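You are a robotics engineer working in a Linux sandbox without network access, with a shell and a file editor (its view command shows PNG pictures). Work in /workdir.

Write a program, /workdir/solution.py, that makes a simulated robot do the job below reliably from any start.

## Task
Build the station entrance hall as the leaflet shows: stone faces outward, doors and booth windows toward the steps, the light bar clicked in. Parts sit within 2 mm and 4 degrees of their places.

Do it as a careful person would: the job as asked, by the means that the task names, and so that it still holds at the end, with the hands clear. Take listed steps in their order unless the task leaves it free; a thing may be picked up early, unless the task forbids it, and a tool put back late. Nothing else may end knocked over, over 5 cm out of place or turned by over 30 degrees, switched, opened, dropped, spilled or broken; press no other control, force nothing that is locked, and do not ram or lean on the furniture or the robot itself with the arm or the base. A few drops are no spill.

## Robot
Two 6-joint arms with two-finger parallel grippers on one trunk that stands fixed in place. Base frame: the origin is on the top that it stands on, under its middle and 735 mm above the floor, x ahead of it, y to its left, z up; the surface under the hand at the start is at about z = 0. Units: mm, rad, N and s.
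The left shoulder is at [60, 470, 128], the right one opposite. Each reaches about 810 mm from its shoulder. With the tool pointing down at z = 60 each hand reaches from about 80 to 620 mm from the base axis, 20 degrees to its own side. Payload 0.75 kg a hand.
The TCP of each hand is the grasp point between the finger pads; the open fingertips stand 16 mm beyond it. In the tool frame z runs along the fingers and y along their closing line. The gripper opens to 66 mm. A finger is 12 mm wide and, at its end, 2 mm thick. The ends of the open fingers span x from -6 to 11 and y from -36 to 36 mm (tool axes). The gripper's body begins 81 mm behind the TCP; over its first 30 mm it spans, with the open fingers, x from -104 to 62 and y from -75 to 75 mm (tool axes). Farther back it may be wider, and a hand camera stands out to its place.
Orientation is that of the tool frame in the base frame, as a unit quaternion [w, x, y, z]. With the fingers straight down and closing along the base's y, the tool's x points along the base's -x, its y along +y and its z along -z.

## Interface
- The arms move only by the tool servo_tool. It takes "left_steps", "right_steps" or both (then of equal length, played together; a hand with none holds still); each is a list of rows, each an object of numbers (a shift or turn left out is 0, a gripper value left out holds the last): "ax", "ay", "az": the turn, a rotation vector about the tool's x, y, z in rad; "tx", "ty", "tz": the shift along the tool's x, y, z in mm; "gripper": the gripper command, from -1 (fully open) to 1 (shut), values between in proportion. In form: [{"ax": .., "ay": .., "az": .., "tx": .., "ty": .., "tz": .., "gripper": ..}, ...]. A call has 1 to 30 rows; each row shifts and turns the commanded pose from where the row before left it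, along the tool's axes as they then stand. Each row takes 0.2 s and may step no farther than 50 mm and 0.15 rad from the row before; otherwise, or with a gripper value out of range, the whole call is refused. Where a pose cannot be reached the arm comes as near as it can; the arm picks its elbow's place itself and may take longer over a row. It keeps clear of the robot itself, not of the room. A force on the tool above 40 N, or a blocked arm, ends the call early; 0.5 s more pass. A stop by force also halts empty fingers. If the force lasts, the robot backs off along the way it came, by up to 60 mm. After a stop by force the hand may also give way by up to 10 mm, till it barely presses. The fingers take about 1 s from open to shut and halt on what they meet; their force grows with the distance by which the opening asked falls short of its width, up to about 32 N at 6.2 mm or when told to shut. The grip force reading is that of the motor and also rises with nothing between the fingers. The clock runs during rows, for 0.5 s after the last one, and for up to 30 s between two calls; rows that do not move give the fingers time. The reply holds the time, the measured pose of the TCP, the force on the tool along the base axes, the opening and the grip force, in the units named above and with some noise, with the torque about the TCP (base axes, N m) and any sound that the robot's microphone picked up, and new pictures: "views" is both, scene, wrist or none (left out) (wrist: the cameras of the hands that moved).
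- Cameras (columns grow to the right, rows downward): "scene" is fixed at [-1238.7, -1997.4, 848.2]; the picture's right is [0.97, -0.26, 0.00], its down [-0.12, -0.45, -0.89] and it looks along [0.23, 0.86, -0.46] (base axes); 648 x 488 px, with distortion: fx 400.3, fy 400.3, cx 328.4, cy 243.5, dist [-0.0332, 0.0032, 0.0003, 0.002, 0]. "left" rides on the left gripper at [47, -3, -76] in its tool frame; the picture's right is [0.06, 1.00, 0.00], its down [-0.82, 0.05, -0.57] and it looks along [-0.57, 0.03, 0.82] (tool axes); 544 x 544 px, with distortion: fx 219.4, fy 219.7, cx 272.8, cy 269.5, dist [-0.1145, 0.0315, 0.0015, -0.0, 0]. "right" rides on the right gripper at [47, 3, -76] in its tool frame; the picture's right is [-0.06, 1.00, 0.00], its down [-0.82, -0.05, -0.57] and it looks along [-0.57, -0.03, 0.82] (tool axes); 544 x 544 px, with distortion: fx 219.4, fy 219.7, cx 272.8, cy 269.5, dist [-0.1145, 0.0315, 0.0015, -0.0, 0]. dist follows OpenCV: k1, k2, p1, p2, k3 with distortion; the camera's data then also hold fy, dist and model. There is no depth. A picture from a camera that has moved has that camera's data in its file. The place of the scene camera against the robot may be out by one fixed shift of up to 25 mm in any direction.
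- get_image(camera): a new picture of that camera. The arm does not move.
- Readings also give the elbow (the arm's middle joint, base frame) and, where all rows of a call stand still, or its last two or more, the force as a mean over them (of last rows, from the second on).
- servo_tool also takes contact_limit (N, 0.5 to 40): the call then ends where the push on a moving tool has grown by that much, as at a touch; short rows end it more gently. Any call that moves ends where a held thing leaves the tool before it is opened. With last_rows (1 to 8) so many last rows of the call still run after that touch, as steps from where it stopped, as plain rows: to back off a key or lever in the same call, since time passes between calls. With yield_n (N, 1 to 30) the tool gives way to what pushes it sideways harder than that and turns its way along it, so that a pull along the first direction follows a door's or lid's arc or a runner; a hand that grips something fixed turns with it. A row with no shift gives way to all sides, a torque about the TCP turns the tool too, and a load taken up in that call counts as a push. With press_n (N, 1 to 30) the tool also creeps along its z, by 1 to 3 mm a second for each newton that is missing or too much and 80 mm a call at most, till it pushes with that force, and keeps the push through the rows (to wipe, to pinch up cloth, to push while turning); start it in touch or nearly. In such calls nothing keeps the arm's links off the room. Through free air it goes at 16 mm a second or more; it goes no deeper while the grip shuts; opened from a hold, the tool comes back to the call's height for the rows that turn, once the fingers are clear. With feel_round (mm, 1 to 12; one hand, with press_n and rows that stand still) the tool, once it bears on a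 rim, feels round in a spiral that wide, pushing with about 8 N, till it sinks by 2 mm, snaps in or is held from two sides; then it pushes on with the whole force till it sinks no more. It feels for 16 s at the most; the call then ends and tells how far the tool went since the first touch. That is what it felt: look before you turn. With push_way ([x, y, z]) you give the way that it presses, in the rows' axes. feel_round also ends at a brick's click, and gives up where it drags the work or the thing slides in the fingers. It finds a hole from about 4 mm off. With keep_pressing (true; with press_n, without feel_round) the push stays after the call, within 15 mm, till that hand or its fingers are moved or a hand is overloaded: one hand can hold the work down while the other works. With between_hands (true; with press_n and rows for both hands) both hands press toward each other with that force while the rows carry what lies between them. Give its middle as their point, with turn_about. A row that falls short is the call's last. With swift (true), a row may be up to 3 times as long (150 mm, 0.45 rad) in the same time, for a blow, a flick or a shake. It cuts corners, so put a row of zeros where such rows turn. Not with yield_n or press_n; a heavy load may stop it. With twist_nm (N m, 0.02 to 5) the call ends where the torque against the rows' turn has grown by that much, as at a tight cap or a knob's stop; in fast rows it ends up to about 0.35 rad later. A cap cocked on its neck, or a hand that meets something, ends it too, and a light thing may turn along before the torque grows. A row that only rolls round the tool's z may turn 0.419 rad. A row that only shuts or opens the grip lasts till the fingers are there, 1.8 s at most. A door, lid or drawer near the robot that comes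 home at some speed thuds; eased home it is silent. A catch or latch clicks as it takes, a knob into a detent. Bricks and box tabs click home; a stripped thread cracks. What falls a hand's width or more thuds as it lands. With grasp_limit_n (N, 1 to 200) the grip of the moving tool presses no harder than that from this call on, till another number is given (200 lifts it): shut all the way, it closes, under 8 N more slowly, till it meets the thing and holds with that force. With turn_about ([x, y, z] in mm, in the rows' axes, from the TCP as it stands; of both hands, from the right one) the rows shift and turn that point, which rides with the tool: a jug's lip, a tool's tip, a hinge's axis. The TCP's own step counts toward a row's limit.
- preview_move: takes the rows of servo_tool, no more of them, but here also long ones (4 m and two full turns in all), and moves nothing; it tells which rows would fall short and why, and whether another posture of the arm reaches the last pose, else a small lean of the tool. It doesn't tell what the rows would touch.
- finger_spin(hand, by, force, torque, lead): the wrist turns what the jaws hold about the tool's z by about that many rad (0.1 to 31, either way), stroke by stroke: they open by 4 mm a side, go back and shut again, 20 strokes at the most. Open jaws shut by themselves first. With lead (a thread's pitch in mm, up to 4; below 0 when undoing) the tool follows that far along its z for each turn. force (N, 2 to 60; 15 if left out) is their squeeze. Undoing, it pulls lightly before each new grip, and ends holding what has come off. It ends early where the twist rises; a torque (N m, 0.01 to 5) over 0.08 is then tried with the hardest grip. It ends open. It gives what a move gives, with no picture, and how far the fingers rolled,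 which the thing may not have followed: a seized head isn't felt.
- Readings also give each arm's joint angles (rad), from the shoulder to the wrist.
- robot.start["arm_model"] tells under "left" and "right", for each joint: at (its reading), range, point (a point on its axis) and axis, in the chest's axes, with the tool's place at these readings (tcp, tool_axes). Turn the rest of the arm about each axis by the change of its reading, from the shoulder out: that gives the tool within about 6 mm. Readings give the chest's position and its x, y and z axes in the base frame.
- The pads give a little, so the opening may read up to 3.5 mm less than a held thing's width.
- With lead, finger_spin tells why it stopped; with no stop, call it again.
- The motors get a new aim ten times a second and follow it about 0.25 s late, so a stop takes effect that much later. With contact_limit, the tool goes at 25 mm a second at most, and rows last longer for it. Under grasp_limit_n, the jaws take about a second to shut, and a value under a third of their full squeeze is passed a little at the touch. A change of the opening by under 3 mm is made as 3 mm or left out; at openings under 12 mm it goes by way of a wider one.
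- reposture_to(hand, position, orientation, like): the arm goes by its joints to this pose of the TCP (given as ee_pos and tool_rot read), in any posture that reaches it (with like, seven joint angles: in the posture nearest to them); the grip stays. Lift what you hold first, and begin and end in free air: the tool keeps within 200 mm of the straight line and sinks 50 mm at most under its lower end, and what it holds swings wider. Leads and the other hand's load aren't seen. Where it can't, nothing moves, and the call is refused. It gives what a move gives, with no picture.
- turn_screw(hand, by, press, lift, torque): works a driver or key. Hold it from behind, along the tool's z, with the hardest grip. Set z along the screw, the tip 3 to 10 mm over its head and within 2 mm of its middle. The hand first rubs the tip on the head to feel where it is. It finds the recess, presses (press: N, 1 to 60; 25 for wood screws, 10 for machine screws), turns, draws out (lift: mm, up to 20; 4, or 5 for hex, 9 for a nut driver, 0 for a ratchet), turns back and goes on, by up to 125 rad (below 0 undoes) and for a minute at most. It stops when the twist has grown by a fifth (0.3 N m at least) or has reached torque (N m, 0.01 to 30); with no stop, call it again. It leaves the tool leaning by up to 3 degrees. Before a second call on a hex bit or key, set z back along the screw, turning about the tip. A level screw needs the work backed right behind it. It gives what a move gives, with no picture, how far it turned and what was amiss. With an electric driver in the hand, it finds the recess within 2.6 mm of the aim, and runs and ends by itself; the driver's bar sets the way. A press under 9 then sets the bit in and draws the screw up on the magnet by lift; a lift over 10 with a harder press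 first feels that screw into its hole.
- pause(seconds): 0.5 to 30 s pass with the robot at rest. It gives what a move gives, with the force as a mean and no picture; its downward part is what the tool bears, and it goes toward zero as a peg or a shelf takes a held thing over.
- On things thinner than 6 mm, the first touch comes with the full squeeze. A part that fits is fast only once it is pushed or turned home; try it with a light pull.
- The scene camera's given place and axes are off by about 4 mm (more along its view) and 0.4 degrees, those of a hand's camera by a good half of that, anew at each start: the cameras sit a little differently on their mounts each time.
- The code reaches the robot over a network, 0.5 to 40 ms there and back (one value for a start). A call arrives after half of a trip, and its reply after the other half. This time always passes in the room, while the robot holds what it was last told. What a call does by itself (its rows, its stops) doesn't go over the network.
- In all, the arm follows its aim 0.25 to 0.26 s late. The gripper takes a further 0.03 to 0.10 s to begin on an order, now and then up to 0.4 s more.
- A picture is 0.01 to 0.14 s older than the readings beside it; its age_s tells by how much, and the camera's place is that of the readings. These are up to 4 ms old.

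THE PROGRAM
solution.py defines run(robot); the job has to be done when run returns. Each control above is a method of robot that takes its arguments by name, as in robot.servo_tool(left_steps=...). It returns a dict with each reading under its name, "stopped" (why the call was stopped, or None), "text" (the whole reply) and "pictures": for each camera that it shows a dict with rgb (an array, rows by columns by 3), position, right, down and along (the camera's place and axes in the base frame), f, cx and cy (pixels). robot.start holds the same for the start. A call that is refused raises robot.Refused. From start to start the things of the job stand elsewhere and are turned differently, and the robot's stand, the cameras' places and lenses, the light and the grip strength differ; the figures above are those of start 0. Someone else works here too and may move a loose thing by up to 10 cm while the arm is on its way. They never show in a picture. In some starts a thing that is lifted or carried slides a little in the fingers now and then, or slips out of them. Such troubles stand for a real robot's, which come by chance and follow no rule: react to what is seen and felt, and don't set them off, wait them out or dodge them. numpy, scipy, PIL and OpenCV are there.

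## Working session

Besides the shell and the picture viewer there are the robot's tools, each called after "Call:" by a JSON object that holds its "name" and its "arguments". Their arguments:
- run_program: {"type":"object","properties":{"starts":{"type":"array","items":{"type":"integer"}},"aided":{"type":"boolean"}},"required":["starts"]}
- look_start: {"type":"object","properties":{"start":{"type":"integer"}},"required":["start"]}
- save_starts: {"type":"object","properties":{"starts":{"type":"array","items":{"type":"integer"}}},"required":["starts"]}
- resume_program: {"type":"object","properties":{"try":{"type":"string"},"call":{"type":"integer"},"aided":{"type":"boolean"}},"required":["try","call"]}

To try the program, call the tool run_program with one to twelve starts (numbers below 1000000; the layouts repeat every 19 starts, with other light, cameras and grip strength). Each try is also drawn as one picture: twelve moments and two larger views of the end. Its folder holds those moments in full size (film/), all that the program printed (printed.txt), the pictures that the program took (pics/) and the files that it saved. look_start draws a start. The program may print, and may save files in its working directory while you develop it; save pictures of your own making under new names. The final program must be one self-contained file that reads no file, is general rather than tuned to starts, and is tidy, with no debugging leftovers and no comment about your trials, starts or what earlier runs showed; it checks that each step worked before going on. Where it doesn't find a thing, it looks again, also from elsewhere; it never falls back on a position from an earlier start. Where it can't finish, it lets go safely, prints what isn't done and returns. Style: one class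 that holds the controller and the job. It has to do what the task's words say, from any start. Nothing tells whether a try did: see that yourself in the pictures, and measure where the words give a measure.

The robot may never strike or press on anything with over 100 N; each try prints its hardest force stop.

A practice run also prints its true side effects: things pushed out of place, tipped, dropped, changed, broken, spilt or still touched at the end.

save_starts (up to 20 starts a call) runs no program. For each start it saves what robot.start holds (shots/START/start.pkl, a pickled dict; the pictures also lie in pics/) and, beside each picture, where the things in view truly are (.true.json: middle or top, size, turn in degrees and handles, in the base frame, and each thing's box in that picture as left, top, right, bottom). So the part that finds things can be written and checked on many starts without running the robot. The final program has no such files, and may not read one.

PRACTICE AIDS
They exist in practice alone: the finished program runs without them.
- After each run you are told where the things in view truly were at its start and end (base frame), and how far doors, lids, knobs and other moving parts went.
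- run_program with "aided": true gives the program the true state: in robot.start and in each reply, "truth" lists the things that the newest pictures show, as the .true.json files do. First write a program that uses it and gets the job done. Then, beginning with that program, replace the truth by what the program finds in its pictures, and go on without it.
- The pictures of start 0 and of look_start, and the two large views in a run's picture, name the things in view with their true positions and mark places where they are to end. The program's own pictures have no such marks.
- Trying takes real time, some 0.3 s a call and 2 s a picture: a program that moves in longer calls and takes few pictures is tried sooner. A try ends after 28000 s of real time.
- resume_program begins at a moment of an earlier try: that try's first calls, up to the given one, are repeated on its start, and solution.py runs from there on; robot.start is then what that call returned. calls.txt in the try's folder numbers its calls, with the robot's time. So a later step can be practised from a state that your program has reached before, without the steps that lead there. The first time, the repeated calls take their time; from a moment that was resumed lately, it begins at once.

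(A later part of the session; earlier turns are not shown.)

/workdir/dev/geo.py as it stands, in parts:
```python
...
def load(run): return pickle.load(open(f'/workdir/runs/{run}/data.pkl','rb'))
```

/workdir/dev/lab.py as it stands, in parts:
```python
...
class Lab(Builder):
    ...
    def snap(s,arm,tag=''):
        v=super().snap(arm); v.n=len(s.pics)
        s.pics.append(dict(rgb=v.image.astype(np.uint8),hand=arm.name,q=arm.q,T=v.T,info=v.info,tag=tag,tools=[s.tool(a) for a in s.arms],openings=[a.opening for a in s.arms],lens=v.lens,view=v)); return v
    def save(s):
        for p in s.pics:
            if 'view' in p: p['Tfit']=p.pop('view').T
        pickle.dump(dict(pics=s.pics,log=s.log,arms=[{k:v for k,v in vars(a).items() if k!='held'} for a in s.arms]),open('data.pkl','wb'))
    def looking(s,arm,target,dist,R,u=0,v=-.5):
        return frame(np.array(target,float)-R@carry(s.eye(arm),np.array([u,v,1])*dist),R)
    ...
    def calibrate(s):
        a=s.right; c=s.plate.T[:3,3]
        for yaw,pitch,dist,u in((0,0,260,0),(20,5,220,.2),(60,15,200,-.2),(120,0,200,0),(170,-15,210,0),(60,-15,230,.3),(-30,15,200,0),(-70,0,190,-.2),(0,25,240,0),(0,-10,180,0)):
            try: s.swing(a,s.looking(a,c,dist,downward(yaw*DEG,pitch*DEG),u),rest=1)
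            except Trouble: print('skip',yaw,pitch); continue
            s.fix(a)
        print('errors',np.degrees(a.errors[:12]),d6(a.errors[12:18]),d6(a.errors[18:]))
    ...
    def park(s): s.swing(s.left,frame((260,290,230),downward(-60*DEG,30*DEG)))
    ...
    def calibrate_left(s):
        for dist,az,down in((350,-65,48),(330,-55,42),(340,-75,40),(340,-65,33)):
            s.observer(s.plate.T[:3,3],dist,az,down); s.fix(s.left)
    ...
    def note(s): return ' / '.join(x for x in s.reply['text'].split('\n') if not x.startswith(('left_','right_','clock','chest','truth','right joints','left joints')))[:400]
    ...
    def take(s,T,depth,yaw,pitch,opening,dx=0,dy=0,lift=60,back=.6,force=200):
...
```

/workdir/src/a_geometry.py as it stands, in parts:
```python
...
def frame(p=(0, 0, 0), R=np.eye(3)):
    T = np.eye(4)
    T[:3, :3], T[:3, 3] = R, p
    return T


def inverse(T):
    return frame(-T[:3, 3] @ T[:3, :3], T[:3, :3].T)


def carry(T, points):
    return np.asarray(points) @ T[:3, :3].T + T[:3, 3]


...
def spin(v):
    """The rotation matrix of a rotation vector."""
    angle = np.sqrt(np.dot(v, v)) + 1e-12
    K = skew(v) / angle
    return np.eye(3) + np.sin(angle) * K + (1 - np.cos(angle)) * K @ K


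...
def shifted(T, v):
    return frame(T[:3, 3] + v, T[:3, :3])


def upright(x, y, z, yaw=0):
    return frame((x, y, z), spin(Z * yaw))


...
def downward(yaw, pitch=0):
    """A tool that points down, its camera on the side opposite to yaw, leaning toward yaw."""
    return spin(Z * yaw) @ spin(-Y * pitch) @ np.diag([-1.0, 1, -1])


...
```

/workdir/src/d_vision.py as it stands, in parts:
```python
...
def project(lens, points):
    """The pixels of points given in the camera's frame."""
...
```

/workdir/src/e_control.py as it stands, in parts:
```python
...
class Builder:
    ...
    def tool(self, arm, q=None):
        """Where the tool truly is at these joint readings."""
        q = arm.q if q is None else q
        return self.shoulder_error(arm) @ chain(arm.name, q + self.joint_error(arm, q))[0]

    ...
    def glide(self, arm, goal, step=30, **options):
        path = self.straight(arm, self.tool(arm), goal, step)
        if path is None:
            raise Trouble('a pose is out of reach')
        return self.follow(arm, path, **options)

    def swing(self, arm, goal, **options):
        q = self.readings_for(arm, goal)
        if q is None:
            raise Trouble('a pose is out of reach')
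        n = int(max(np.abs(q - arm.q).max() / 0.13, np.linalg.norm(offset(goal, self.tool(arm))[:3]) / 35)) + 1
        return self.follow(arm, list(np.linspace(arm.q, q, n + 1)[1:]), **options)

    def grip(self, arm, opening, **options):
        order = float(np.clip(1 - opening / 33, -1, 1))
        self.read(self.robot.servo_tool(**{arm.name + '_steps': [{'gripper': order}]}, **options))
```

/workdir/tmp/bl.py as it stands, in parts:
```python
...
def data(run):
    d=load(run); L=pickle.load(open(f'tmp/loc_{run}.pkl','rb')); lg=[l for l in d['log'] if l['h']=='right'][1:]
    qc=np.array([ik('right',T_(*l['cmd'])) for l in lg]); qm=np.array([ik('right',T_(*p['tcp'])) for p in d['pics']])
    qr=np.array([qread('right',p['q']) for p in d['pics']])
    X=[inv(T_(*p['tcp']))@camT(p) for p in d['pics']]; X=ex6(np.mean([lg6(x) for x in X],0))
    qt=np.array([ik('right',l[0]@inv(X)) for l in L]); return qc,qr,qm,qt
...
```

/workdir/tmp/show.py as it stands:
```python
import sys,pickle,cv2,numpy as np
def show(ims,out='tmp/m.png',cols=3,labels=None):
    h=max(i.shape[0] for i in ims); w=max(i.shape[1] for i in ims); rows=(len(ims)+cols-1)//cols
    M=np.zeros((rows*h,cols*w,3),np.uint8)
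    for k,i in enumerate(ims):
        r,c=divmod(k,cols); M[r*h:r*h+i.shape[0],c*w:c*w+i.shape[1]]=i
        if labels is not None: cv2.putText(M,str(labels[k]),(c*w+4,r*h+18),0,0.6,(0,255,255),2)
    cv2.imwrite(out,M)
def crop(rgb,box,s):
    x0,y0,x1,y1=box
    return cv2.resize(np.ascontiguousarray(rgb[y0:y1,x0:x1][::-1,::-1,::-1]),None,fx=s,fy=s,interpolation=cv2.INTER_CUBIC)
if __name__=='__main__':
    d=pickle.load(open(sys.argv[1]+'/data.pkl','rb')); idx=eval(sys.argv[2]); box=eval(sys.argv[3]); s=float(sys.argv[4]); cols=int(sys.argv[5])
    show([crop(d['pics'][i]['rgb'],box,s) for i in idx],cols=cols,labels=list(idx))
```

Call:
{"name": "run_program", "arguments": {"starts": [10], "aided": true}}

```text
start 10: the program ran to its end; ended at 649 s after 274 calls; force stops 0; side effects: none; picture: runs/012_start10/film.png
truly, at the start (base frame, mm): window wall middle [405.0, 35.0, 59.0], turned -90.0 degrees; door wall middle [350.0, 35.0, 59.0], turned -90.0 degrees; short side wall middle [295.0, 85.0, 59.0], turned -90.0 degrees; double bench middle [151.0, -40.0, 9.0], turned 2.0 degrees; short side wall middle [295.0, -15.0, 59.0], turned -90.0 degrees; double bench middle [115.0, -336.0, 9.0], turned -47.0 degrees; ticket booth middle [117.0, 28.0, 18.0], turned -178.0 degrees; column middle [235.0, 135.0, 62.0], turned -90.0 degrees; column middle [235.0, 95.0, 62.0], turned -90.0 degrees; column middle [235.0, 55.0, 62.0], turned -90.0 degrees; column middle [235.0, 15.0, 62.0], turned -90.0 degrees; column middle [235.0, -25.0, 62.0], turned -90.0 degrees; column middle [235.0, -65.0, 62.0], turned -90.0 degrees; ceiling frame middle [275.0, -435.0, 20.0], turned -90.0 degrees; gabled roof middle [430.0, -450.0, 31.0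], turned -90.0 degrees; clock turret middle [474.0, -186.0, 31.0], turned -12.0 degrees
truly, at the end (base frame, mm): window wall middle [405.0, 36.0, 59.0], turned -90.0 degrees; door wall middle [337.0, -200.0, 66.0], turned -90.0 degrees; short side wall middle [295.0, 86.0, 59.0], turned -90.0 degrees; short side wall middle [295.0, -14.0, 59.0], turned -90.0 degrees; double bench middle [115.0, -336.0, 9.0], turned -47.0 degrees; ticket booth middle [117.0, 28.0, 18.0], turned -178.0 degrees; column middle [235.0, 136.0, 62.0], turned -90.0 degrees; column middle [235.0, 96.0, 62.0], turned -90.0 degrees; column middle [235.0, 56.0, 62.0], turned -90.0 degrees; column middle [235.0, 16.0, 62.0], turned -90.0 degrees; column middle [235.0, -24.0, 62.0], turned -90.0 degrees; column middle [267.0, -283.0, 24.0], turned -88.0 degrees; ceiling frame middle [275.0, -434.0, 20.0], turned -90.0 degrees; gabled roof middle [430.0, -449.0, 31.0], turned -90.0 degrees; clock turret middle [474.0, -185.0, 31.0], turned -12.0 degrees; dome middle [477.0, -254.0, 24.0], turned 30.0 degrees
3.41] end [ 0.33 -1.76 -3.61 -0.06 -0.04 -0.01] [1.1 0.5 1.3] ([275.0, -281.0], -91.0, 43, 39.0)
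   STOP stopped in row 2 (right hand): it sank and bears again, or is held from two sides; the commanded pose is now the measured one
  feel 8.1s [  0.36   0.28 -73.11  -0.22   1.52   0.5 ] F [0.4 0.5 1.3] | the right tool went since the first touch: [-0.6, 0.2, -41.0] / stopped in row 2 (right hand): it sank and bears again, or is held from two sides; the commanded pose is now the measured one
      [ -1.87  -1.84 -76.73  -0.28   1.49   0.49] ([266.0, -283.0], -88.0, 74, 9.0)
feel (2, 0) above [ 1.29  0.56  5.27 -0.    0.24  0.11] touch [ 2.74 -0.81  2.86] end [-0.29  2.32 -4.32  0.15  0.17 -0.1 ] [ 0.4 -0.2  0.7] ([266.0, -279.0], -89.0, 72, 79.0)
  feel 21.3s [  0.93   0.71 -72.33  -0.64   0.19   0.44] F [-3.2  0.2  8.4] | the right tool went since the first touch: [0.2, 1.1, -0.1]
      [  0.32   1.96 -76.66  -0.49   0.35   0.34] ([267.0, -279.0], -87.0, 74, 10.0)
feel (0, 2) above [ 2.16  0.96  4.65 -0.13 -0.11 -0.05] touch [-0.35  3.38  5.14] end [-1.54  1.96 -4.6  -0.14  0.21  0.15] [-0.1 -0.2  0.5] ([265.0, -279.0], -89.0, 70, 76.0)
  feel 21.6s [  1.71   0.08 -72.05  -0.47   0.09  -0.05] F [-2.8  0.5  7.6] | the right tool went since the first touch: [0.3, 0.5, -0.1]
      [  0.01   1.26 -76.64  -0.61   0.31   0.1 ] ([266.0, -278.0], -89.0, 74, 10.0)
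feel (-1.5, -1.5) above [-0.01 -3.13  5.35 -0.17 -0.09 -0.16] touch [-1.86 -1.4   2.61] end [-1.39 -2.92 -2.45 -0.36 -0.1   0.18] [0.7 0.2 1.1] ([264.0, -283.0], -89.0, 73, 84.0)
  feel 21.5s [  0.06   0.27 -74.15  -0.48   0.47   1.37] F [-3.  -0.7  5.5] | the right tool went since the first touch: [-0.1, 0.6, -0.1]
      [ -2.1   -3.43 -76.61  -0.84   0.38   1.55] ([265.0, -283.0], -88.0, 74, 11.0)
feel (0, 0) above [ 0.94 -1.66  4.92 -0.25 -0.1  -0.07] touch [-0.64  1.33  3.04] end [ 1.24 -2.11 -3.91 -0.28  0.11  0.01] [0.1 1.1 0.9] ([267.0, -282.0], -89.0, 74, 82.0)
  feel 21.5s [  1.77   1.65 -77.72  -0.16   0.12  -0.21] F [-3.  -3.2 10.1] | the right tool went since the first touch: [0.8, 2.4, -5.1]
      [  2.8   -0.74 -81.63  -0.44   0.23  -0.2 ] ([269.0, -281.0], -89.0, 76, 9.0)
again [26, 27] share 0.29 n 18 cam [-2.13 -0.36 -0.59 -0.03  0.    0.03] change [-0.2   0.85  0.   -1.14  0.24  0.35] sd [1.98 2.23 0.69 1.23 1.15 1.9 ]
  feel 21.3s [  0.22   0.73 -70.52  -0.48   0.26   1.  ] F [-3.3  0.8  9.2] | the right tool went since the first touch: [0.0, 1.1, -0.1]
([267.0, -283.0], -88.0, 82, 9.0)
```

```bash
cd /workdir; sed -n 16,80p runs/012_start10/printed.txt | sed 's/; the commanded pose is now the measured one//; s/stopped in row . (right hand)://' | cut -c1-215
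```

```text
== door
at [ 0.53  1.35 -0.19 -0.04  0.08  0.09]
grip 4.6 32.9 [-0.25  0.31 -0.69  0.01 -0.13  0.02] 
lifted 4.6 [ 0.6  0.  -3.4] 
hover [15, 16] share 0.52 n 385 cam [ 0.6   0.36 -0.33  0.19  0.1   0.06] change [ 1.7   0.98  2.95  0.49 -0.76 -0.1 ] sd [0.09 0.37 0.21 0.18 0.09 0.06]
 part-goal [ 0.69  1.16 12.67  0.76 -0.61 -0.06] ([338.0, -199.0], -90.0, 1, 26.0)
straight (0, 0) above [0.43 0.39 8.16 0.37 0.11 0.24] touch [ 1.86 -1.03  5.16] end [ 3.35 -1.42  4.25  0.28 -0.51 -0.37] [-4.5 -8.6 13.9] ([340.0, -200.0], -90.0, 2, 16.0)
straight (1, 0) above [ 0.97  1.32  7.32  0.12  0.05 -0.17] touch [1.55 2.8  4.2 ] end [ 3.12  3.1   4.26  0.64 -0.43 -0.07] [-2.4 -2.1 15.9] ([340.0, -196.0], -90.0, 2, 16.0)
straight (-1, 0) above [-0.94  1.98  7.93 -0.    0.06  0.09] touch [-0.22  3.72  6.73] end [ 1.99  4.32  6.67  1.19 -0.86 -0.21] [-1.6 -0.1 18.2] ([338.0, -197.0], -90.0, 2, 21.0)
straight (0, 1) above [ 1.92  0.52  7.45  0.18 -0.69  0.05] touch [ 0.82 -0.77  4.19] end [ 2.26  0.51  1.6   0.18 -0.13 -0.08] [-1.  -7.3 15.8] ([340.0, -199.0], -90.0, 2, 16.0)
straight (0, -1) above [-0.71  0.53  6.99 -0.07  0.09  0.23] touch [ 0.93 -0.    3.27] end [ 2.56  0.84  1.53  0.56 -0.34 -0.34] [-1.2 -2.1 12.9] ([340.0, -199.0], -90.0, 2, 16.0)
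straight (2, 0) above [ 3.37  1.73  8.57  0.19  0.07 -0.25] touch [3.99 2.21 6.56] end [ 5.51  4.65  6.52  1.09 -0.83 -0.02] [-1.3 -2.3 14.1] ([342.0, -196.0], -90.0, 1, 21.0)
straight (0, 2) above [ 0.36  3.56  7.23  0.34 -0.15  0.16] touch [1.78 1.76 4.51] end [ 3.28  2.72  3.84  0.4  -0.55 -0.4 ] [-0.9 -6.5 16.5] ([340.0, -196.0], -90.0, 2, 16.0)
straight (-1.5, -1.5) above [-1.75  0.67  7.2   0.53  0.09 -0.08] touch [-0.91  0.49  6.17] end [ 3.04  1.19  5.84  0.74 -0.87 -0.08] [-0.6 -3.6 19. ] ([339.0, -199.0], -90.0, 3, 20.0)
straight (0, 0) above [ 0.92 -0.38  7.54  0.17 -0.33  0.03] touch [ 0.53 -0.53  1.43] end [ 1.79  0.32  1.27  0.34  0.   -0.16] [-2.3 -2.9 10.8] ([339.0, -200.0], -90.0, 2, 16.0)
again [17, 18] share 0.59 n 390 cam [ 0.21  0.17 -0.55  0.23  0.07 -0.12] change [ 2.72 -1.29  1.18 -0.68 -1.41  0.19] sd [0.08 0.32 0.18 0.15 0.08 0.05]
feel (0, 0) above [ 2.37  1.2   8.07  0.19 -0.25 -0.22] touch [3.14 2.5  7.24] end [ 4.27  3.84  7.27  1.41 -0.78 -0.47] [-0.3 -3.8 19. ] ([340.0, -197.0], -91.0, 3, 20.0)
   STOP  it sank and bears again, or is held from two sides
  feel 13.8s [-0.11 -3.8  -5.57  1.31 -0.05  1.08] F [ 0.1 -0.8  0.3] | the right tool went since the first touch: [0.0, -3.8, -5.7] /  it sank and bears again, or is held from two sides
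      [ 4.09  2.19  1.88  2.73 -0.81  0.6 ] ([340.0, -201.0], -90.0, 2, 16.0)
feel (1, 0) above [ 2.87  0.27  6.37  0.18 -0.01 -0.3 ] touch [2.99 0.79 4.87] end [ 3.38 -0.34  1.39  0.34 -0.51 -0.39] [ 0.8 -5.   8. ] ([340.0, -200.0], -90.0, 2, 16.0)
feel (-1, 0) above [-0.67  1.36  6.44  0.16  0.08 -0.06] touch [1.01 1.73 6.28] end [ 2.43  2.51  6.21  0.89 -0.99 -0.14] [-1.6 -3.6 17.6] ([337.0, -198.0], -90.0, 3, 20.0)
   STOP  it sank and bears again, or is held from two sides
  feel 14.5s [ 0.62 -3.09 -5.72  1.26 -0.62  0.66] F [ 0.3  0.  -0.8] | the right tool went since the first touch: [1.0, -3.2, -5.8] /  it sank and bears again, or is held from two sides
      [ 3.98  1.49  0.66  2.16 -1.61  0.52] ([339.0, -201.0], -90.0, 1, 16.0)
feel (0, 1) above [ 1.6   2.07  7.66  0.07 -0.27 -0.42] touch [2.39 0.4  4.1 ] end [ 3.62  0.24  1.32  0.4  -0.36 -0.21] [-0.3 -5.1  8.3] ([340.0, -200.0], -90.0, 2, 16.0)
feel (0, -1) above [-1.6   0.54  6.58  0.01  0.33 -0.19] touch [-0.59  0.42  5.31] end [ 3.79  1.26  4.67  1.14 -0.28 -0.33] [-1.6 -4.7 17.5] ([339.0, -200.0], -90.0, 5, 20.0)
  feel 16.7s [-2.05 -1.11 -4.98  0.31 -1.99 -0.28] F [-4.5  2.2  6.9] | the right tool went since the first touch: [-2.2, -1.0, -5.1]
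      [ 4.99  0.65 -0.21  1.46 -2.27 -0.59] ([339.0, -201.0], -90.0, 1, 16.0)
feel (2, 0) above [ 4.82 -3.67  5.54 -0.19  0.02 -0.88] touch [ 3.75 -2.38  2.7 ] end [ 5.19  1.41  2.14  0.68 -0.47 -0.21] [-1.  -4.3 14.5] ([341.0, -198.0], -90.0, 3, 16.0)
feel (0, 2) above [-0.38  1.87  6.05  0.03  0.28 -0.16] touch [-0.16  3.37  5.03] end [ 2.36  4.5   4.4   0.68 -0.61 -0.  ] [-1.3 -3.  16.2] ([338.0, -195.0], -90.0, 3, 20.0)
  feel 16.7s [ 2.21 -5.16 -5.35  0.35 -0.41  0.71] F [0.2 4.2 7.1] | the right tool went since the first touch: [2.4, -5.2, -5.4]
      [ 5.16 -0.07 -0.9   1.04 -1.02  0.71] ([341.0, -201.0], -90.0, 2, 16.0)
feel (-1.5, -1.5) above [ 1.76 -4.8   5.77 -0.46 -0.25 -0.21] touch [ 0.21 -1.07  3.81] end [ 1.92  0.01  3.44  0.66 -0.49 -0.43] [ 0.  -5.8 15.9] ([338.0, -200.0], -90.0, 3, 20.0)
  feel 16.7s [-1.86 -0.99 -0.71  0.69  0.31  0.54] F [-2.  -1.7 10.6] | the right tool went since the first touch: [-2.1, -1.0, -0.8]
      [-0.5   0.15  2.79  1.35 -0.18  0.11] ([336.0, -201.0], -90.0, 2, 21.0)
feel (0, 0) above [-0.62  0.38  4.06 -0.42  0.22 -0.08] touch [0.72 0.67 3.34] end [ 2.27  0.61  2.55  0.59 -0.41 -0.09] [-0.3 -4.6 13.6] ([338.0, -199.0], -90.0, 3, 20.0)
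  feel 16.7s [-0.76 -1.52 -5.19  1.29 -1.33  0.09] F [-2.   1.  10.9] | the right tool went since the first touch: [-0.7, -1.5, -5.2]
      [ 3.66  1.19 -2.46  1.88 -1.75  0.  ] ([339.0, -201.0], -90.0, 1, 16.0)
again [19, 20] share 0.57 n 307 cam [ 1.12  0.65 -0.44  0.29  0.08  0.05] change [ 5.61  2.41  3.85  0.92 -2.48 -0.36] sd [0.08 0.4  0.22 0.18 0.1  0.07]
([337.0, -201.0], -90.0, 0, 16.0)
== column
at [-0.17  1.36 -0.87  0.15  0.21 -0.1 ]
grip 11.3 33.0 [-0.23 -0.03 -0.26 -0.09 -0.1   0.11] 
lifted 11.3 [ 1.4  0.3 -2.6] 
hover [22, 23] share 0.61 n 206 cam [-0.39  0.07  0.05  0.03  0.19 -0.11] change [-1.66  0.96  1.99 -0.28  0.23  1.06] sd [0.17 0.16 0.33 0.1  0.17 1.18]
 part-goal [-3.17  1.16 11.7  -0.37  0.38  1.06] ([302.0, -278.0], -90.0, 0, 27.0)
straight (0, 0) above [-0.01 -1.51  5.47 -0.47  0.03  0.16] touch [-0.66 -0.67  2.35] end [ 1.87  0.32  0.63 -0.05 -0.42 -0.01] [-0.8 -2.3 13.1] ([304.0, -280.0], -91.0, 0, 16.0)
straight (1, 0) above [ 3.55 -1.    5.89 -0.18 -0.22  0.5 ] touch [3.27 0.23 5.49] end [ 5.29  2.93  5.06  0.79 -1.01 -0.02] [-0.6 -1.8 20.3] ([306.0, -278.0], -91.0, 1, 21.0)
straight (-1, 0) above [-1.7  -1.23  4.99 -0.33  0.52 -0.07] touch [-0.45 -0.62  4.66] end [ 4.81  1.48  3.75  0.62 -1.17  0.12] [-0.3 -1.9 17.4] ([303.0, -280.0], -90.0, 4, 20.0)
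straight (0, 1) above [ 1.28  2.18  8.08  0.19 -0.42  0.07] touch [-0.28  2.02  4.04] end [ 4.02  2.74  3.77  0.4  -0.81  0.16] [ 1.3 -2.2 17.6] ([302.0, -278.0], -91.0, 6, 21.0)
straight (0, -1) above [ 1.09 -1.    4.07 -0.2   0.12  0.01] touch [-0.06  0.39  4.27] end [ 4.47  0.93  2.54  0.37 -1.05 -0.2 ] [-0.8 -0.1 15. ] ([300.0, -280.0], -91.0, 9, 20.0)
straight (2, 0) above [ 3.33 -2.44  3.99 -0.44  0.07 -0.21] touch [1.79 1.85 5.36] end [ 5.92  1.47  2.12  0.32 -1.03  0.33] [-0.8 -1.5 13.5] ([300.0, -279.0], -91.0, 11, 21.0)
straight (0, 2) above [ 2.   -0.11  5.16 -0.38  0.12  0.25] touch [-0.16  3.58  4.52] end [ 1.56  5.17  1.84  0.71 -0.47  0.05] [-0.3  0.3 13. ] ([295.0, -276.0], -92.0, 13, 21.0)
straight (-1.5, -1.5) above [-0.69 -0.95  5.25  0.01 -0.   -0.08] touch [-2.08 -1.99  1.09] end [-2.36 -1.18 -3.18 -0.22 -0.03 -0.07] [1.4 1.  1.5] ([292.0, -281.0], -92.0, 13, 16.0)
straight (0, 0) above [ 2.69 -0.17  8.18 -0.05 -0.51  0.25] touch [-1.35  1.11  1.75] end [ 1.84  0.97  0.43 -0.02 -0.46  0.32] [-0.4 -0.4 10.5] ([294.0, -279.0], -91.0, 15, 20.0)
again [24, 25] share 0.37 n 205 cam [-0.24  0.2   0.19 -0.03  0.25 -0.03] change [-6.21 -1.63  1.26 -0.97  4.52 -0.52] sd [0.32 0.16 0.39 0.14 0.29 1.26]
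feel (0, 0) above [-1.08  0.27  4.88 -0.04  0.19  0.22] touch [ 0.31 -0.55  3.59] end [ 3.84  0.82  2.79  0.21 -0.65 -0.12] [ 0.1 -1.1 13.1] ([296.0, -279.0], -91.0, 12, 21.0)
   STOP  it sank and bears again, or is held from two sides
  feel 11.6s [ -1.94  -4.59 -13.91   0.99  -2.06   0.36] F [ 0.  -0.9  2.8] | the right tool went since the first touch: [-1.8, -4.6, -13.7] /  it sank and bears again, or is held from two sides
      [  5.36  -2.07 -10.94   1.21  -2.71   0.24] ([292.0, -283.0], -91.0, 15, 9.0)
feel (1, 0) above [ 2.    0.93  8.34  0.49 -0.35 -0.13] touch [ 1.94 -1.17  1.99] end [-0.98 -0.15 -3.1   0.01  0.33 -0.11] [0.  0.6 1.2] ([288.0, -279.0], -91.0, 18, 18.0)
  feel 17.7s [  0.9    0.78 -11.88   0.7   -1.11   4.54] F [5.7 2.3 7.7] | the right tool went since the first touch: [0.3, 0.5, -2.5]
      [  1.73   1.97 -14.93   0.69  -0.77   4.43] ([287.0, -279.0], -87.0, 22, 9.0)
feel (-1, 0) above [-2.58  1.06  4.98 -0.02  0.46 -0.01] touch [ 0.71 -1.39  3.44] end [-2.59  1.66 -6.21  0.08  0.22  0.24] [0.7 0.8 1.6] ([283.0, -278.0], -91.0, 23, 18.0)
```

```bash
cd /workdir
cat > solution.py <<'E'
import sys; sys.path.insert(0,'/workdir/dev')
from lab import *
def inspect(b,name,T,form,depth,yaw,pitch,opening,dist,yaws,**kw):
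    r,l=b.right,b.left; print('==',name); f0=None
    ih=b.take(T,depth,yaw,pitch,opening,**kw); back=b.tool(r)
    c=np.array([300,-140,175.]); h=form.high[2]/2
    def show(yw,tilt=0):
        R=spin(X*tilt*DEG)@spin(Z*yw*DEG); P=frame(c-R[:,2]*h,R)
        try: b.swing(r,P@inverse(ih),rest=2)
        except Trouble as e: print('skip',yw,tilt,e); return False
        return True
    show(yaws[0]); b.snap(r,name); b.pics[-1]['inhand']=ih
    for down in(0,):
        b.swing(l,b.looking(l,c,dist+60,downward(-90*DEG,(79-down)*DEG),0,-.45)); b.swing(l,b.looking(l,c,dist,downward(-90*DEG,(79-down)*DEG),0,-.45),rest=1)
        for yw,tilt in [(y,0) for y in yaws]+[(yaws[-1],45),(yaws[0],45)]:
            if show(yw,tilt): b.snap(l,name); b.pics[-1]['inhand']=ih
    print(b.note(),r.opening); b.park(); show(yaws[0]); b.swing(r,back)
    b.glide(r,shifted(T,Z*25)@inverse(ih),20); b.glide(r,shifted(T,Z*1)@inverse(ih),5,rest=1); b.grip(r,opening); b.glide(r,shifted(b.tool(r),Z*40),15)
    b.glide(r,shifted(b.tool(r),(0,-30,30)),25)
def run(robot):
    b=Lab(robot); r,l=b.right,b.left
    try:
        b.park(); b.calibrate(); b.swing(r,frame((250,-330,220),downward(0,0)))
        b.calibrate_left(); b.park()
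        b.swing(r,frame((235,-65,170),downward(0,0))); b.grip(r,30)
        for z in (102,98,94,90,85,80,72,64,55,40):
            b.glide(r,frame((235,-65,9+z+16),downward(0,0)),6,rest=1); zz=b.tool(r)[2,3]-25; b.grip(r,0); print('tips',zz.round(1),r.opening); b.grip(r,30)
        b.glide(r,frame((235,-65,190),downward(0,0)),15)
        jobs=[('column',upright(235,-65,9,-90*DEG),COLUMN,80,0,0,34,135,(-90,-45,0),{}),
          ('side',upright(295,-15,9,-90*DEG),SIDE,82,90,10,36,135,(-90,-135,-180,0),dict(lift=50)),
          ('turret',upright(474,-186,9,-12*DEG),TURRET,22,-12,0,50,120,(-12,0,45),dict(back=0)),
          ('dome',upright(477,-255,9,0),DOME,8,0,0,45,115,(0,90),dict(back=0)),
          ('bench',upright(151,-40,0,2*DEG),BENCH,6,92,0,60,115,(0,-45,-90),dict(lift=130)),
          ('booth',upright(117,28,0,-178*DEG),BOOTH,20,92,10,56,120,(-178,-225,-270,0),dict(lift=130)),
          ('bar',upright(128,-170,0,83*DEG),BAR,2,83,0,36,150,(90,45,0),dict(back=0,lift=100)),
          ('frame',upright(275,-435,9,-90*DEG),FRAME,6,90,0,30,200,(-90,-135,-180,0),dict(back=0,dy=-14.2,lift=100)),
          ('roof',upright(430,-450,9,-90*DEG),ROOF,31,0,0,56,200,(-90,-180,0),dict(back=0,lift=100)),
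          ('door',upright(350,35,9,-90*DEG),WALL,84,90,25,40,190,(-90,-135,-180,0),dict(lift=95,back=1.3)),
          ('window',upright(405,35,9,-90*DEG),WALL,84,90,35,40,190,(-90,-135,-180,0),dict(lift=95,back=1.5))]
        for j in jobs:
            try: inspect(b,*j[:-1],**j[-1])
            except Trouble as e: print('TROUBLE',e,b.note()); b.grip(r,40); b.glide(r,shifted(b.tool(r),(-10,-30,40)),15)
    finally: b.save()
E
```

```text
(no output)
```

Call:
{"name": "run_program", "arguments": {"starts": [10], "aided": true}}

```text
start 10: the program ran to its end; ended at 629 s after 436 calls; force stops 0; side effects: none; picture: runs/013_start10/film.png
truly, at the start (base frame, mm): window wall middle [405.0, 35.0, 59.0], turned -90.0 degrees; door wall middle [350.0, 35.0, 59.0], turned -90.0 degrees; short side wall middle [295.0, 85.0, 59.0], turned -90.0 degrees; double bench middle [151.0, -40.0, 9.0], turned 2.0 degrees; short side wall middle [295.0, -15.0, 59.0], turned -90.0 degrees; double bench middle [115.0, -336.0, 9.0], turned -47.0 degrees; ticket booth middle [117.0, 28.0, 18.0], turned -178.0 degrees; column middle [235.0, 135.0, 62.0], turned -90.0 degrees; column middle [235.0, 95.0, 62.0], turned -90.0 degrees; column middle [235.0, 55.0, 62.0], turned -90.0 degrees; column middle [235.0, 15.0, 62.0], turned -90.0 degrees; column middle [235.0, -25.0, 62.0], turned -90.0 degrees; column middle [235.0, -65.0, 62.0], turned -90.0 degrees; ceiling frame middle [275.0, -435.0, 20.0], turned -90.0 degrees; gabled roof middle [430.0, -450.0, 31.0], turned -90.0 degrees; clock turret middle [474.0, -186.0, 31.0], turned -12.0 degrees
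truly, at the end (base frame, mm): window wall middle [363.0, 38.0, 32.0], turned -90.0 degrees; door wall middle [309.0, 35.0, 26.0], turned -90.0 degrees; short side wall middle [253.0, 84.0, 28.0], turned -90.0 degrees; short side wall middle [254.0, -14.0, 29.0], turned -90.0 degrees; double bench middle [115.0, -336.0, 9.0], turned -47.0 degrees; ticket booth middle [118.0, 30.0, 18.0], turned -177.0 degrees; column middle [235.0, 135.0, 62.0], turned -90.0 degrees; column middle [185.0, 127.0, 15.0], turned 150.0 degrees; column middle [235.0, 55.0, 62.0], turned -90.0 degrees; column middle [235.0, 15.0, 62.0], turned -90.0 degrees; column middle [188.0, -23.0, 18.0], turned -92.0 degrees; column middle [235.0, -66.0, 62.0], turned -90.0 degrees; ceiling frame middle [273.0, -435.0, 20.0], turned -90.0 degrees; gabled roof middle [430.0, -446.0, 31.0], turned -90.0 degrees; clock turret middle [474.0, -187.0, 31.0], turned -12.0 degrees; dome middle [479.0, -252.0, 24.0], turned 31.0 degrees
 1178 [-0.37 -0.49  1.84  0.11 -0.23 -0.03]
fix right 6 rough 0.15 share 0.90 n 1187 [ 0.27 -0.14  0.24 -0.03  0.15 -0.09]
fix right 7 rough 0.12 share 0.91 n 1033 [ 0.97  0.54 -0.56 -0.08  0.11  0.02]
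fix right 8 rough 0.12 share 0.82 n 1304 [-1.44  0.34 -0.08 -0.09 -0.23 -0.01]
fix right 9 rough 0.10 share 0.90 n 1019 [ 0.17  0.29 -0.44 -0.05  0.05 -0.  ]
errors [-0.08  0.46  0.05  1.   -0.27 -2.43  0.   -0.03 -0.07 -0.11 -0.    0.  ] [-1.48 -2.22 -1.32  0.1  -0.2  -0.03] [ 2.44  2.32 -2.38  0.05  0.1  -0.05]
fix left 10 rough 5.56 share 0.85 n 1598 [ 0.7  -0.55 13.38 -2.39  3.15  1.68]
fix left 11 rough 0.45 share 0.84 n 1557 [-6.62  2.22  1.58  0.02 -0.07 -0.87]
fix left 12 rough 0.24 share 0.82 n 1579 [ 0.16 -1.14 -4.68  0.06  0.18 -0.05]
fix left 13 rough 0.16 share 0.80 n 1527 [-1.43  0.8   2.39 -0.2  -0.32  0.01]
tips 101.6 2.4
tips 97.5 12.7
tips 95.3 12.7
tips 92.3 12.7
tips 83.0 10.3
tips 78.9 9.8
tips 71.7 9.8
tips 63.4 10.1
tips 55.2 10.1
tips 40.1 10.3
== column
at [-1.1   1.4   0.86 -0.08  0.38 -0.12]
grip 10.3 33.0 [-0.34  0.15 -0.48 -0.09 -0.05 -0.01] 
lifted 10.1 [-0.9  0.1 -1.4] 
 10.1
== side
at [-0.71  0.44 -0.09 -0.04  0.22 -0.06]
grip 4.3 33.1 [-0.85  0.11 -1.17 -0.06  0.29  0.32] 
lifted 4.3 [ 0.5 -0.6 -2.9] 
 4.3
== turret
at [ 1.33  0.23  0.38  0.18 -0.25 -0.09]
grip 25.2 33.2 [-0.28 -1.22 -1.54 -0.19  0.29 -0.1 ] 
lifted 25.2 [-0.3  0.1 -2.6] 
 25.2
== dome
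at [ 1.61  1.87  3.26  0.52 -0.62  0.01]
grip 20.9 33.0 [-0.02 -0.05 -0.22 -0.02  0.03 -0.  ] 
lifted 21.8 [-0.1  0.9 -2.5] 
 20.9
== bench
at [ 4.04  6.33 10.17  1.9  -1.38  0.73]
grip 0.0 25.8 [-2.17 -0.38 -0.11 -0.21 -0.05 -0.13] 
lifted 0.0 [-0.8 -1.5 -3.2] 
 0.0
== booth
at [-0.75  0.52 -0.87 -0.24 -0.37  0.08]
grip 29.0 33.0 [-0.26 -0.84 -1.15 -0.04  0.01  0.01] 
lifted 29.0 [-0.5 -0.4 -2.3] 
 29.0
== bar
at [-1.14  0.35  0.16  0.04  0.21 -0.07]
grip 11.8 32.7 [ 0.68 -0.23 -0.64 -0.03 -0.16  0.12] 
lifted 11.8 [-0.4 -0.7 -2.7] 
 11.8
== frame
at [-0.56  0.77 -1.    0.01  0.64  0.1 ]
grip 15.6 32.8 [-0.44 -1.12 -1.05 -0.32 -0.07  0.16] 
lifted 15.6 [-1.2  0.  -3.1] 
 15.6
== roof
at [-0.25  2.76 -0.1   0.61 -0.01 -0.14]
grip 31.4 33.2 [-0.75  0.09 -0.89 -0.03  0.14 -0.15] 
lifted 31.4 [ 0.1  0.2 -2.5] 
 31.4
== door
at [1.35 0.41 0.45 0.1  0.13 0.02]
grip 4.6 32.9 [-1.38  1.05 -1.12 -0.03 -0.26  0.05] 
lifted 4.6 [ 0.   1.  -2.5] 
 4.6
== window
at [ 0.45  0.83 -1.29  0.1   0.29 -0.  ]
grip 4.6 32.5 [-0.16  0.11 -1.86 -0.07 -0.2  -0.01] 
lifted 4.6 [-0.3 -0.1 -2.4] 
 4.6
```

```bash
cd /workdir; cat > tmp/ins.py <<'E'
import sys,pickle; sys.path[:0]=['dev','tmp']
from lab import *
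from show import show
d=pickle.load(open(f'runs/{sys.argv[1]}/data.pkl','rb')); names=sys.argv[2].split(','); hw,hh,s,cols=[float(x) for x in sys.argv[3].split(',')]
ims=[];lab=[]
for i,p in enumerate(d['pics']):
    if p['tag'] in names and p['hand']=='left':
        u=project(p['lens'],carry(inverse(p['T']),[300,-140,175.])); x0,y0=int(max(0,u[0]-hw)),int(max(0,u[1]-hh))
        im=p['rgb'][y0:y0+int(2*hh),x0:x0+int(2*hw),::-1]; im=(255*(im/255)**.75).astype(np.uint8)
        ims.append(cv2.resize(np.ascontiguousarray(im[::-1,::-1]),None,fx=s,fy=s,interpolation=cv2.INTER_CUBIC)); lab.append(i)
show(ims,cols=int(cols),labels=lab)
E
python tmp/ins.py 013_start10 column,side 60,125,3,6
```

```text
(no output)
```

View /workdir/tmp/m.png

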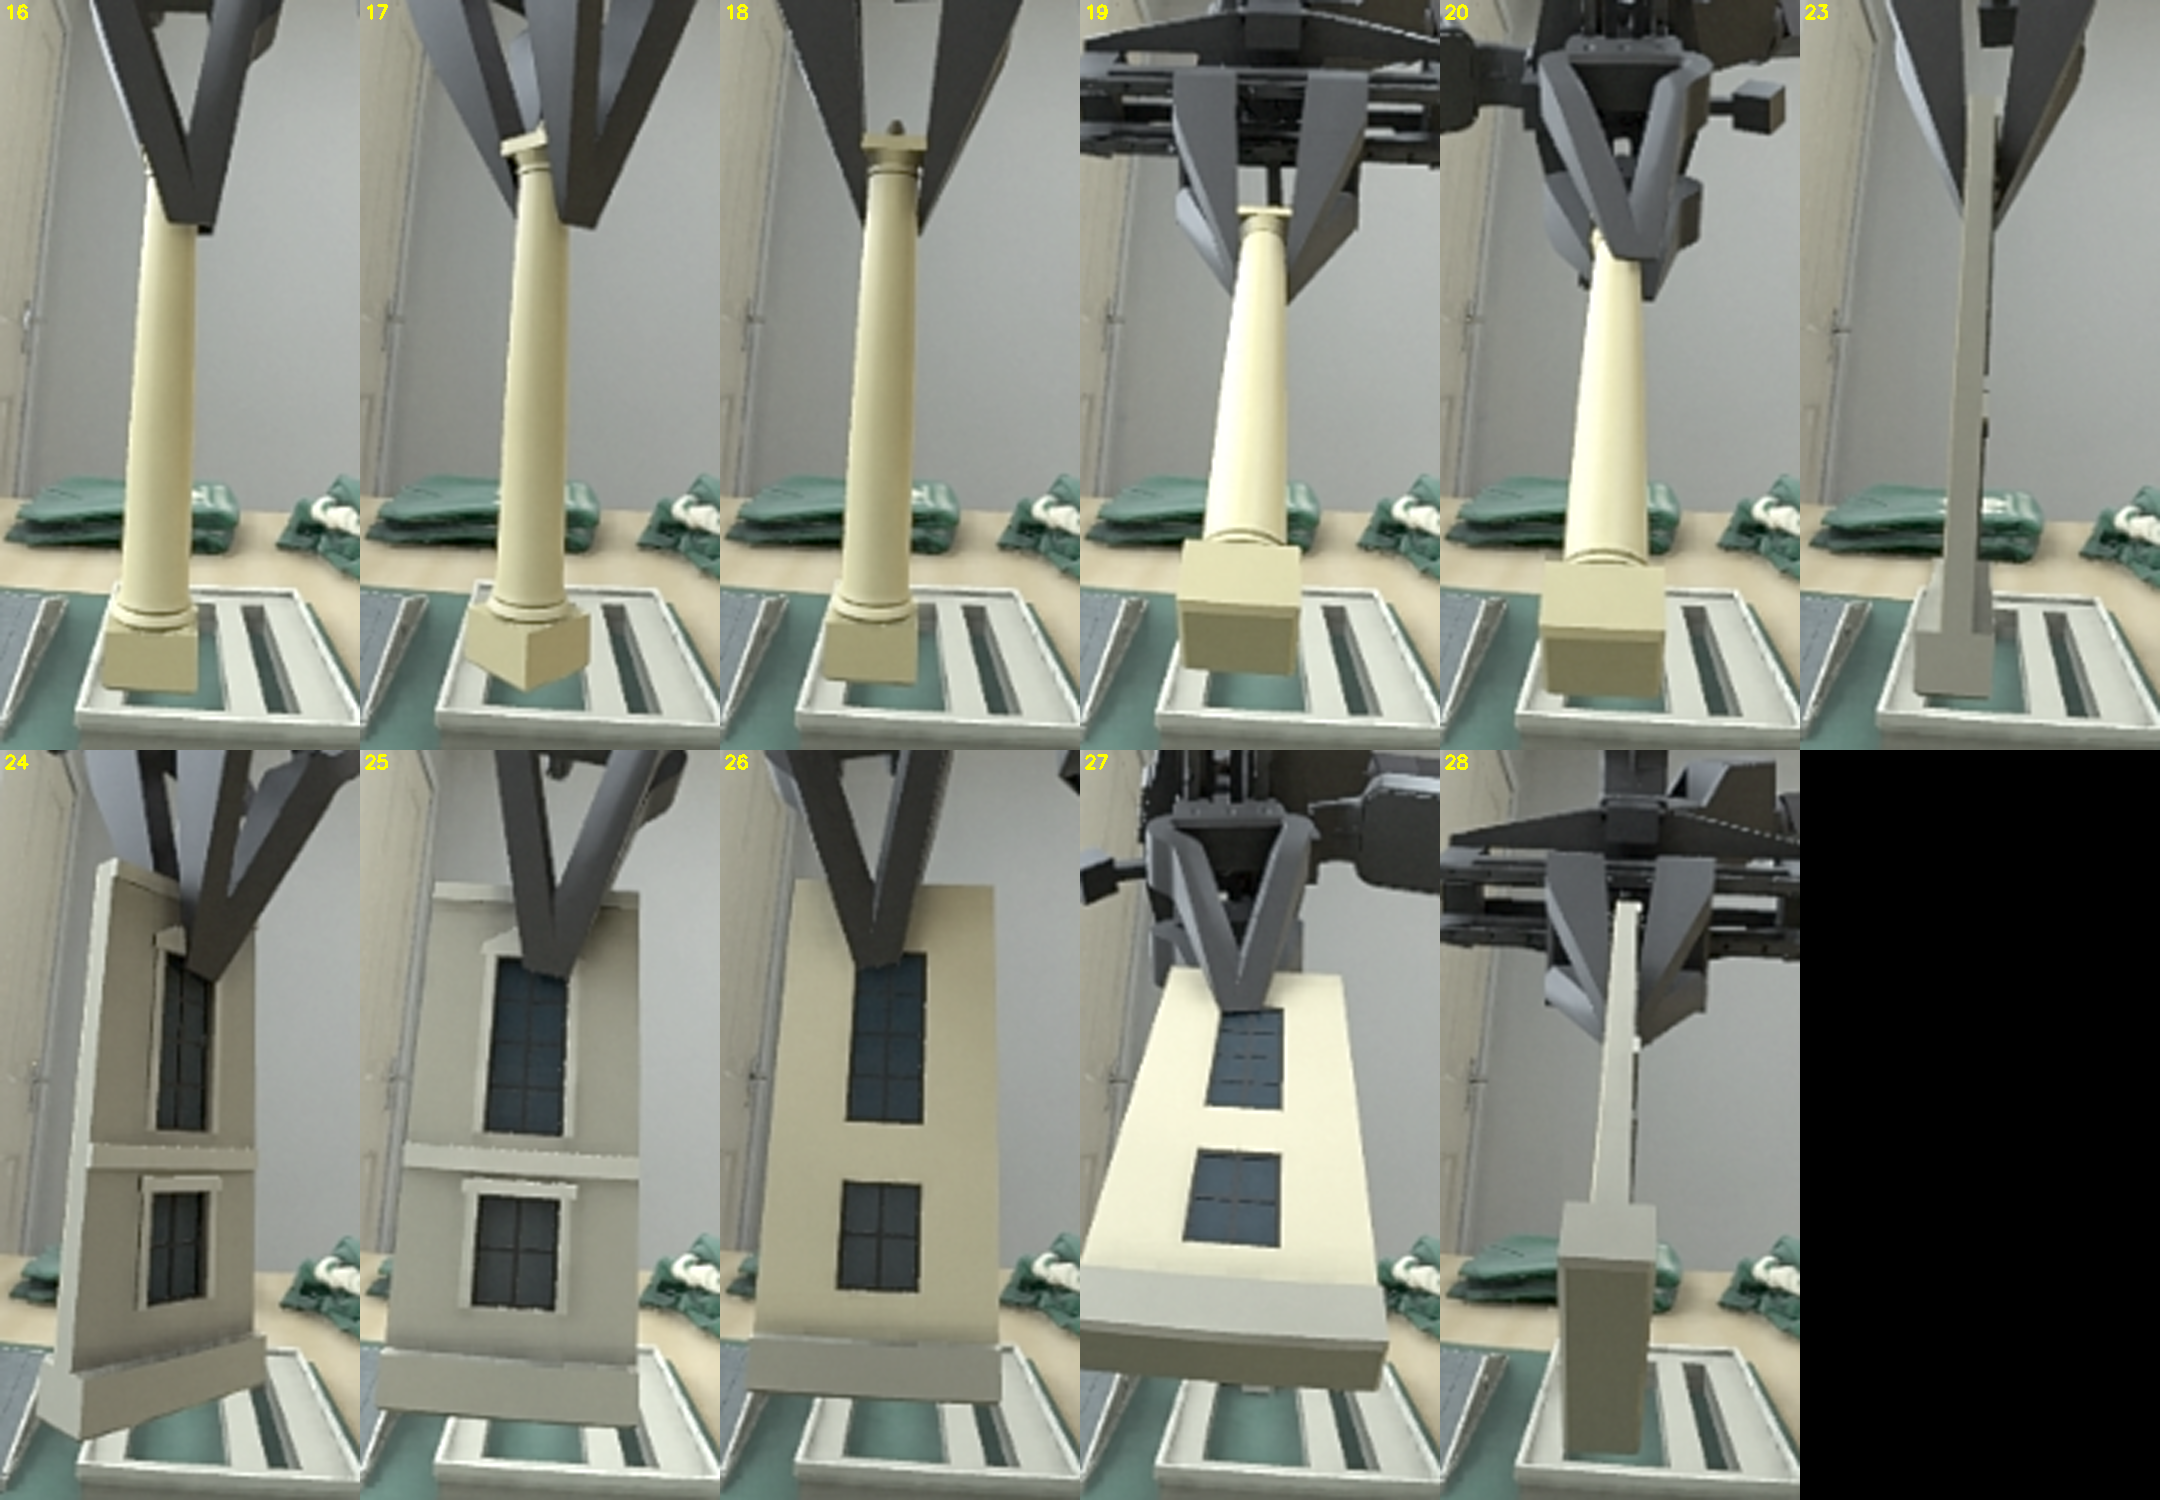

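```bash
cd /workdir; python tmp/ins.py 013_start10 turret,dome,booth 48,58,4,5; cp tmp/m.png tmp/m1.png; python tmp/ins.py 013_start10 bar,frame,roof 140,70,2.5,3; cp tmp/m.png tmp/m2.png; python tmp/ins.py 013_start10 door,window 130,90,2,4
```

```text
(no output)
```

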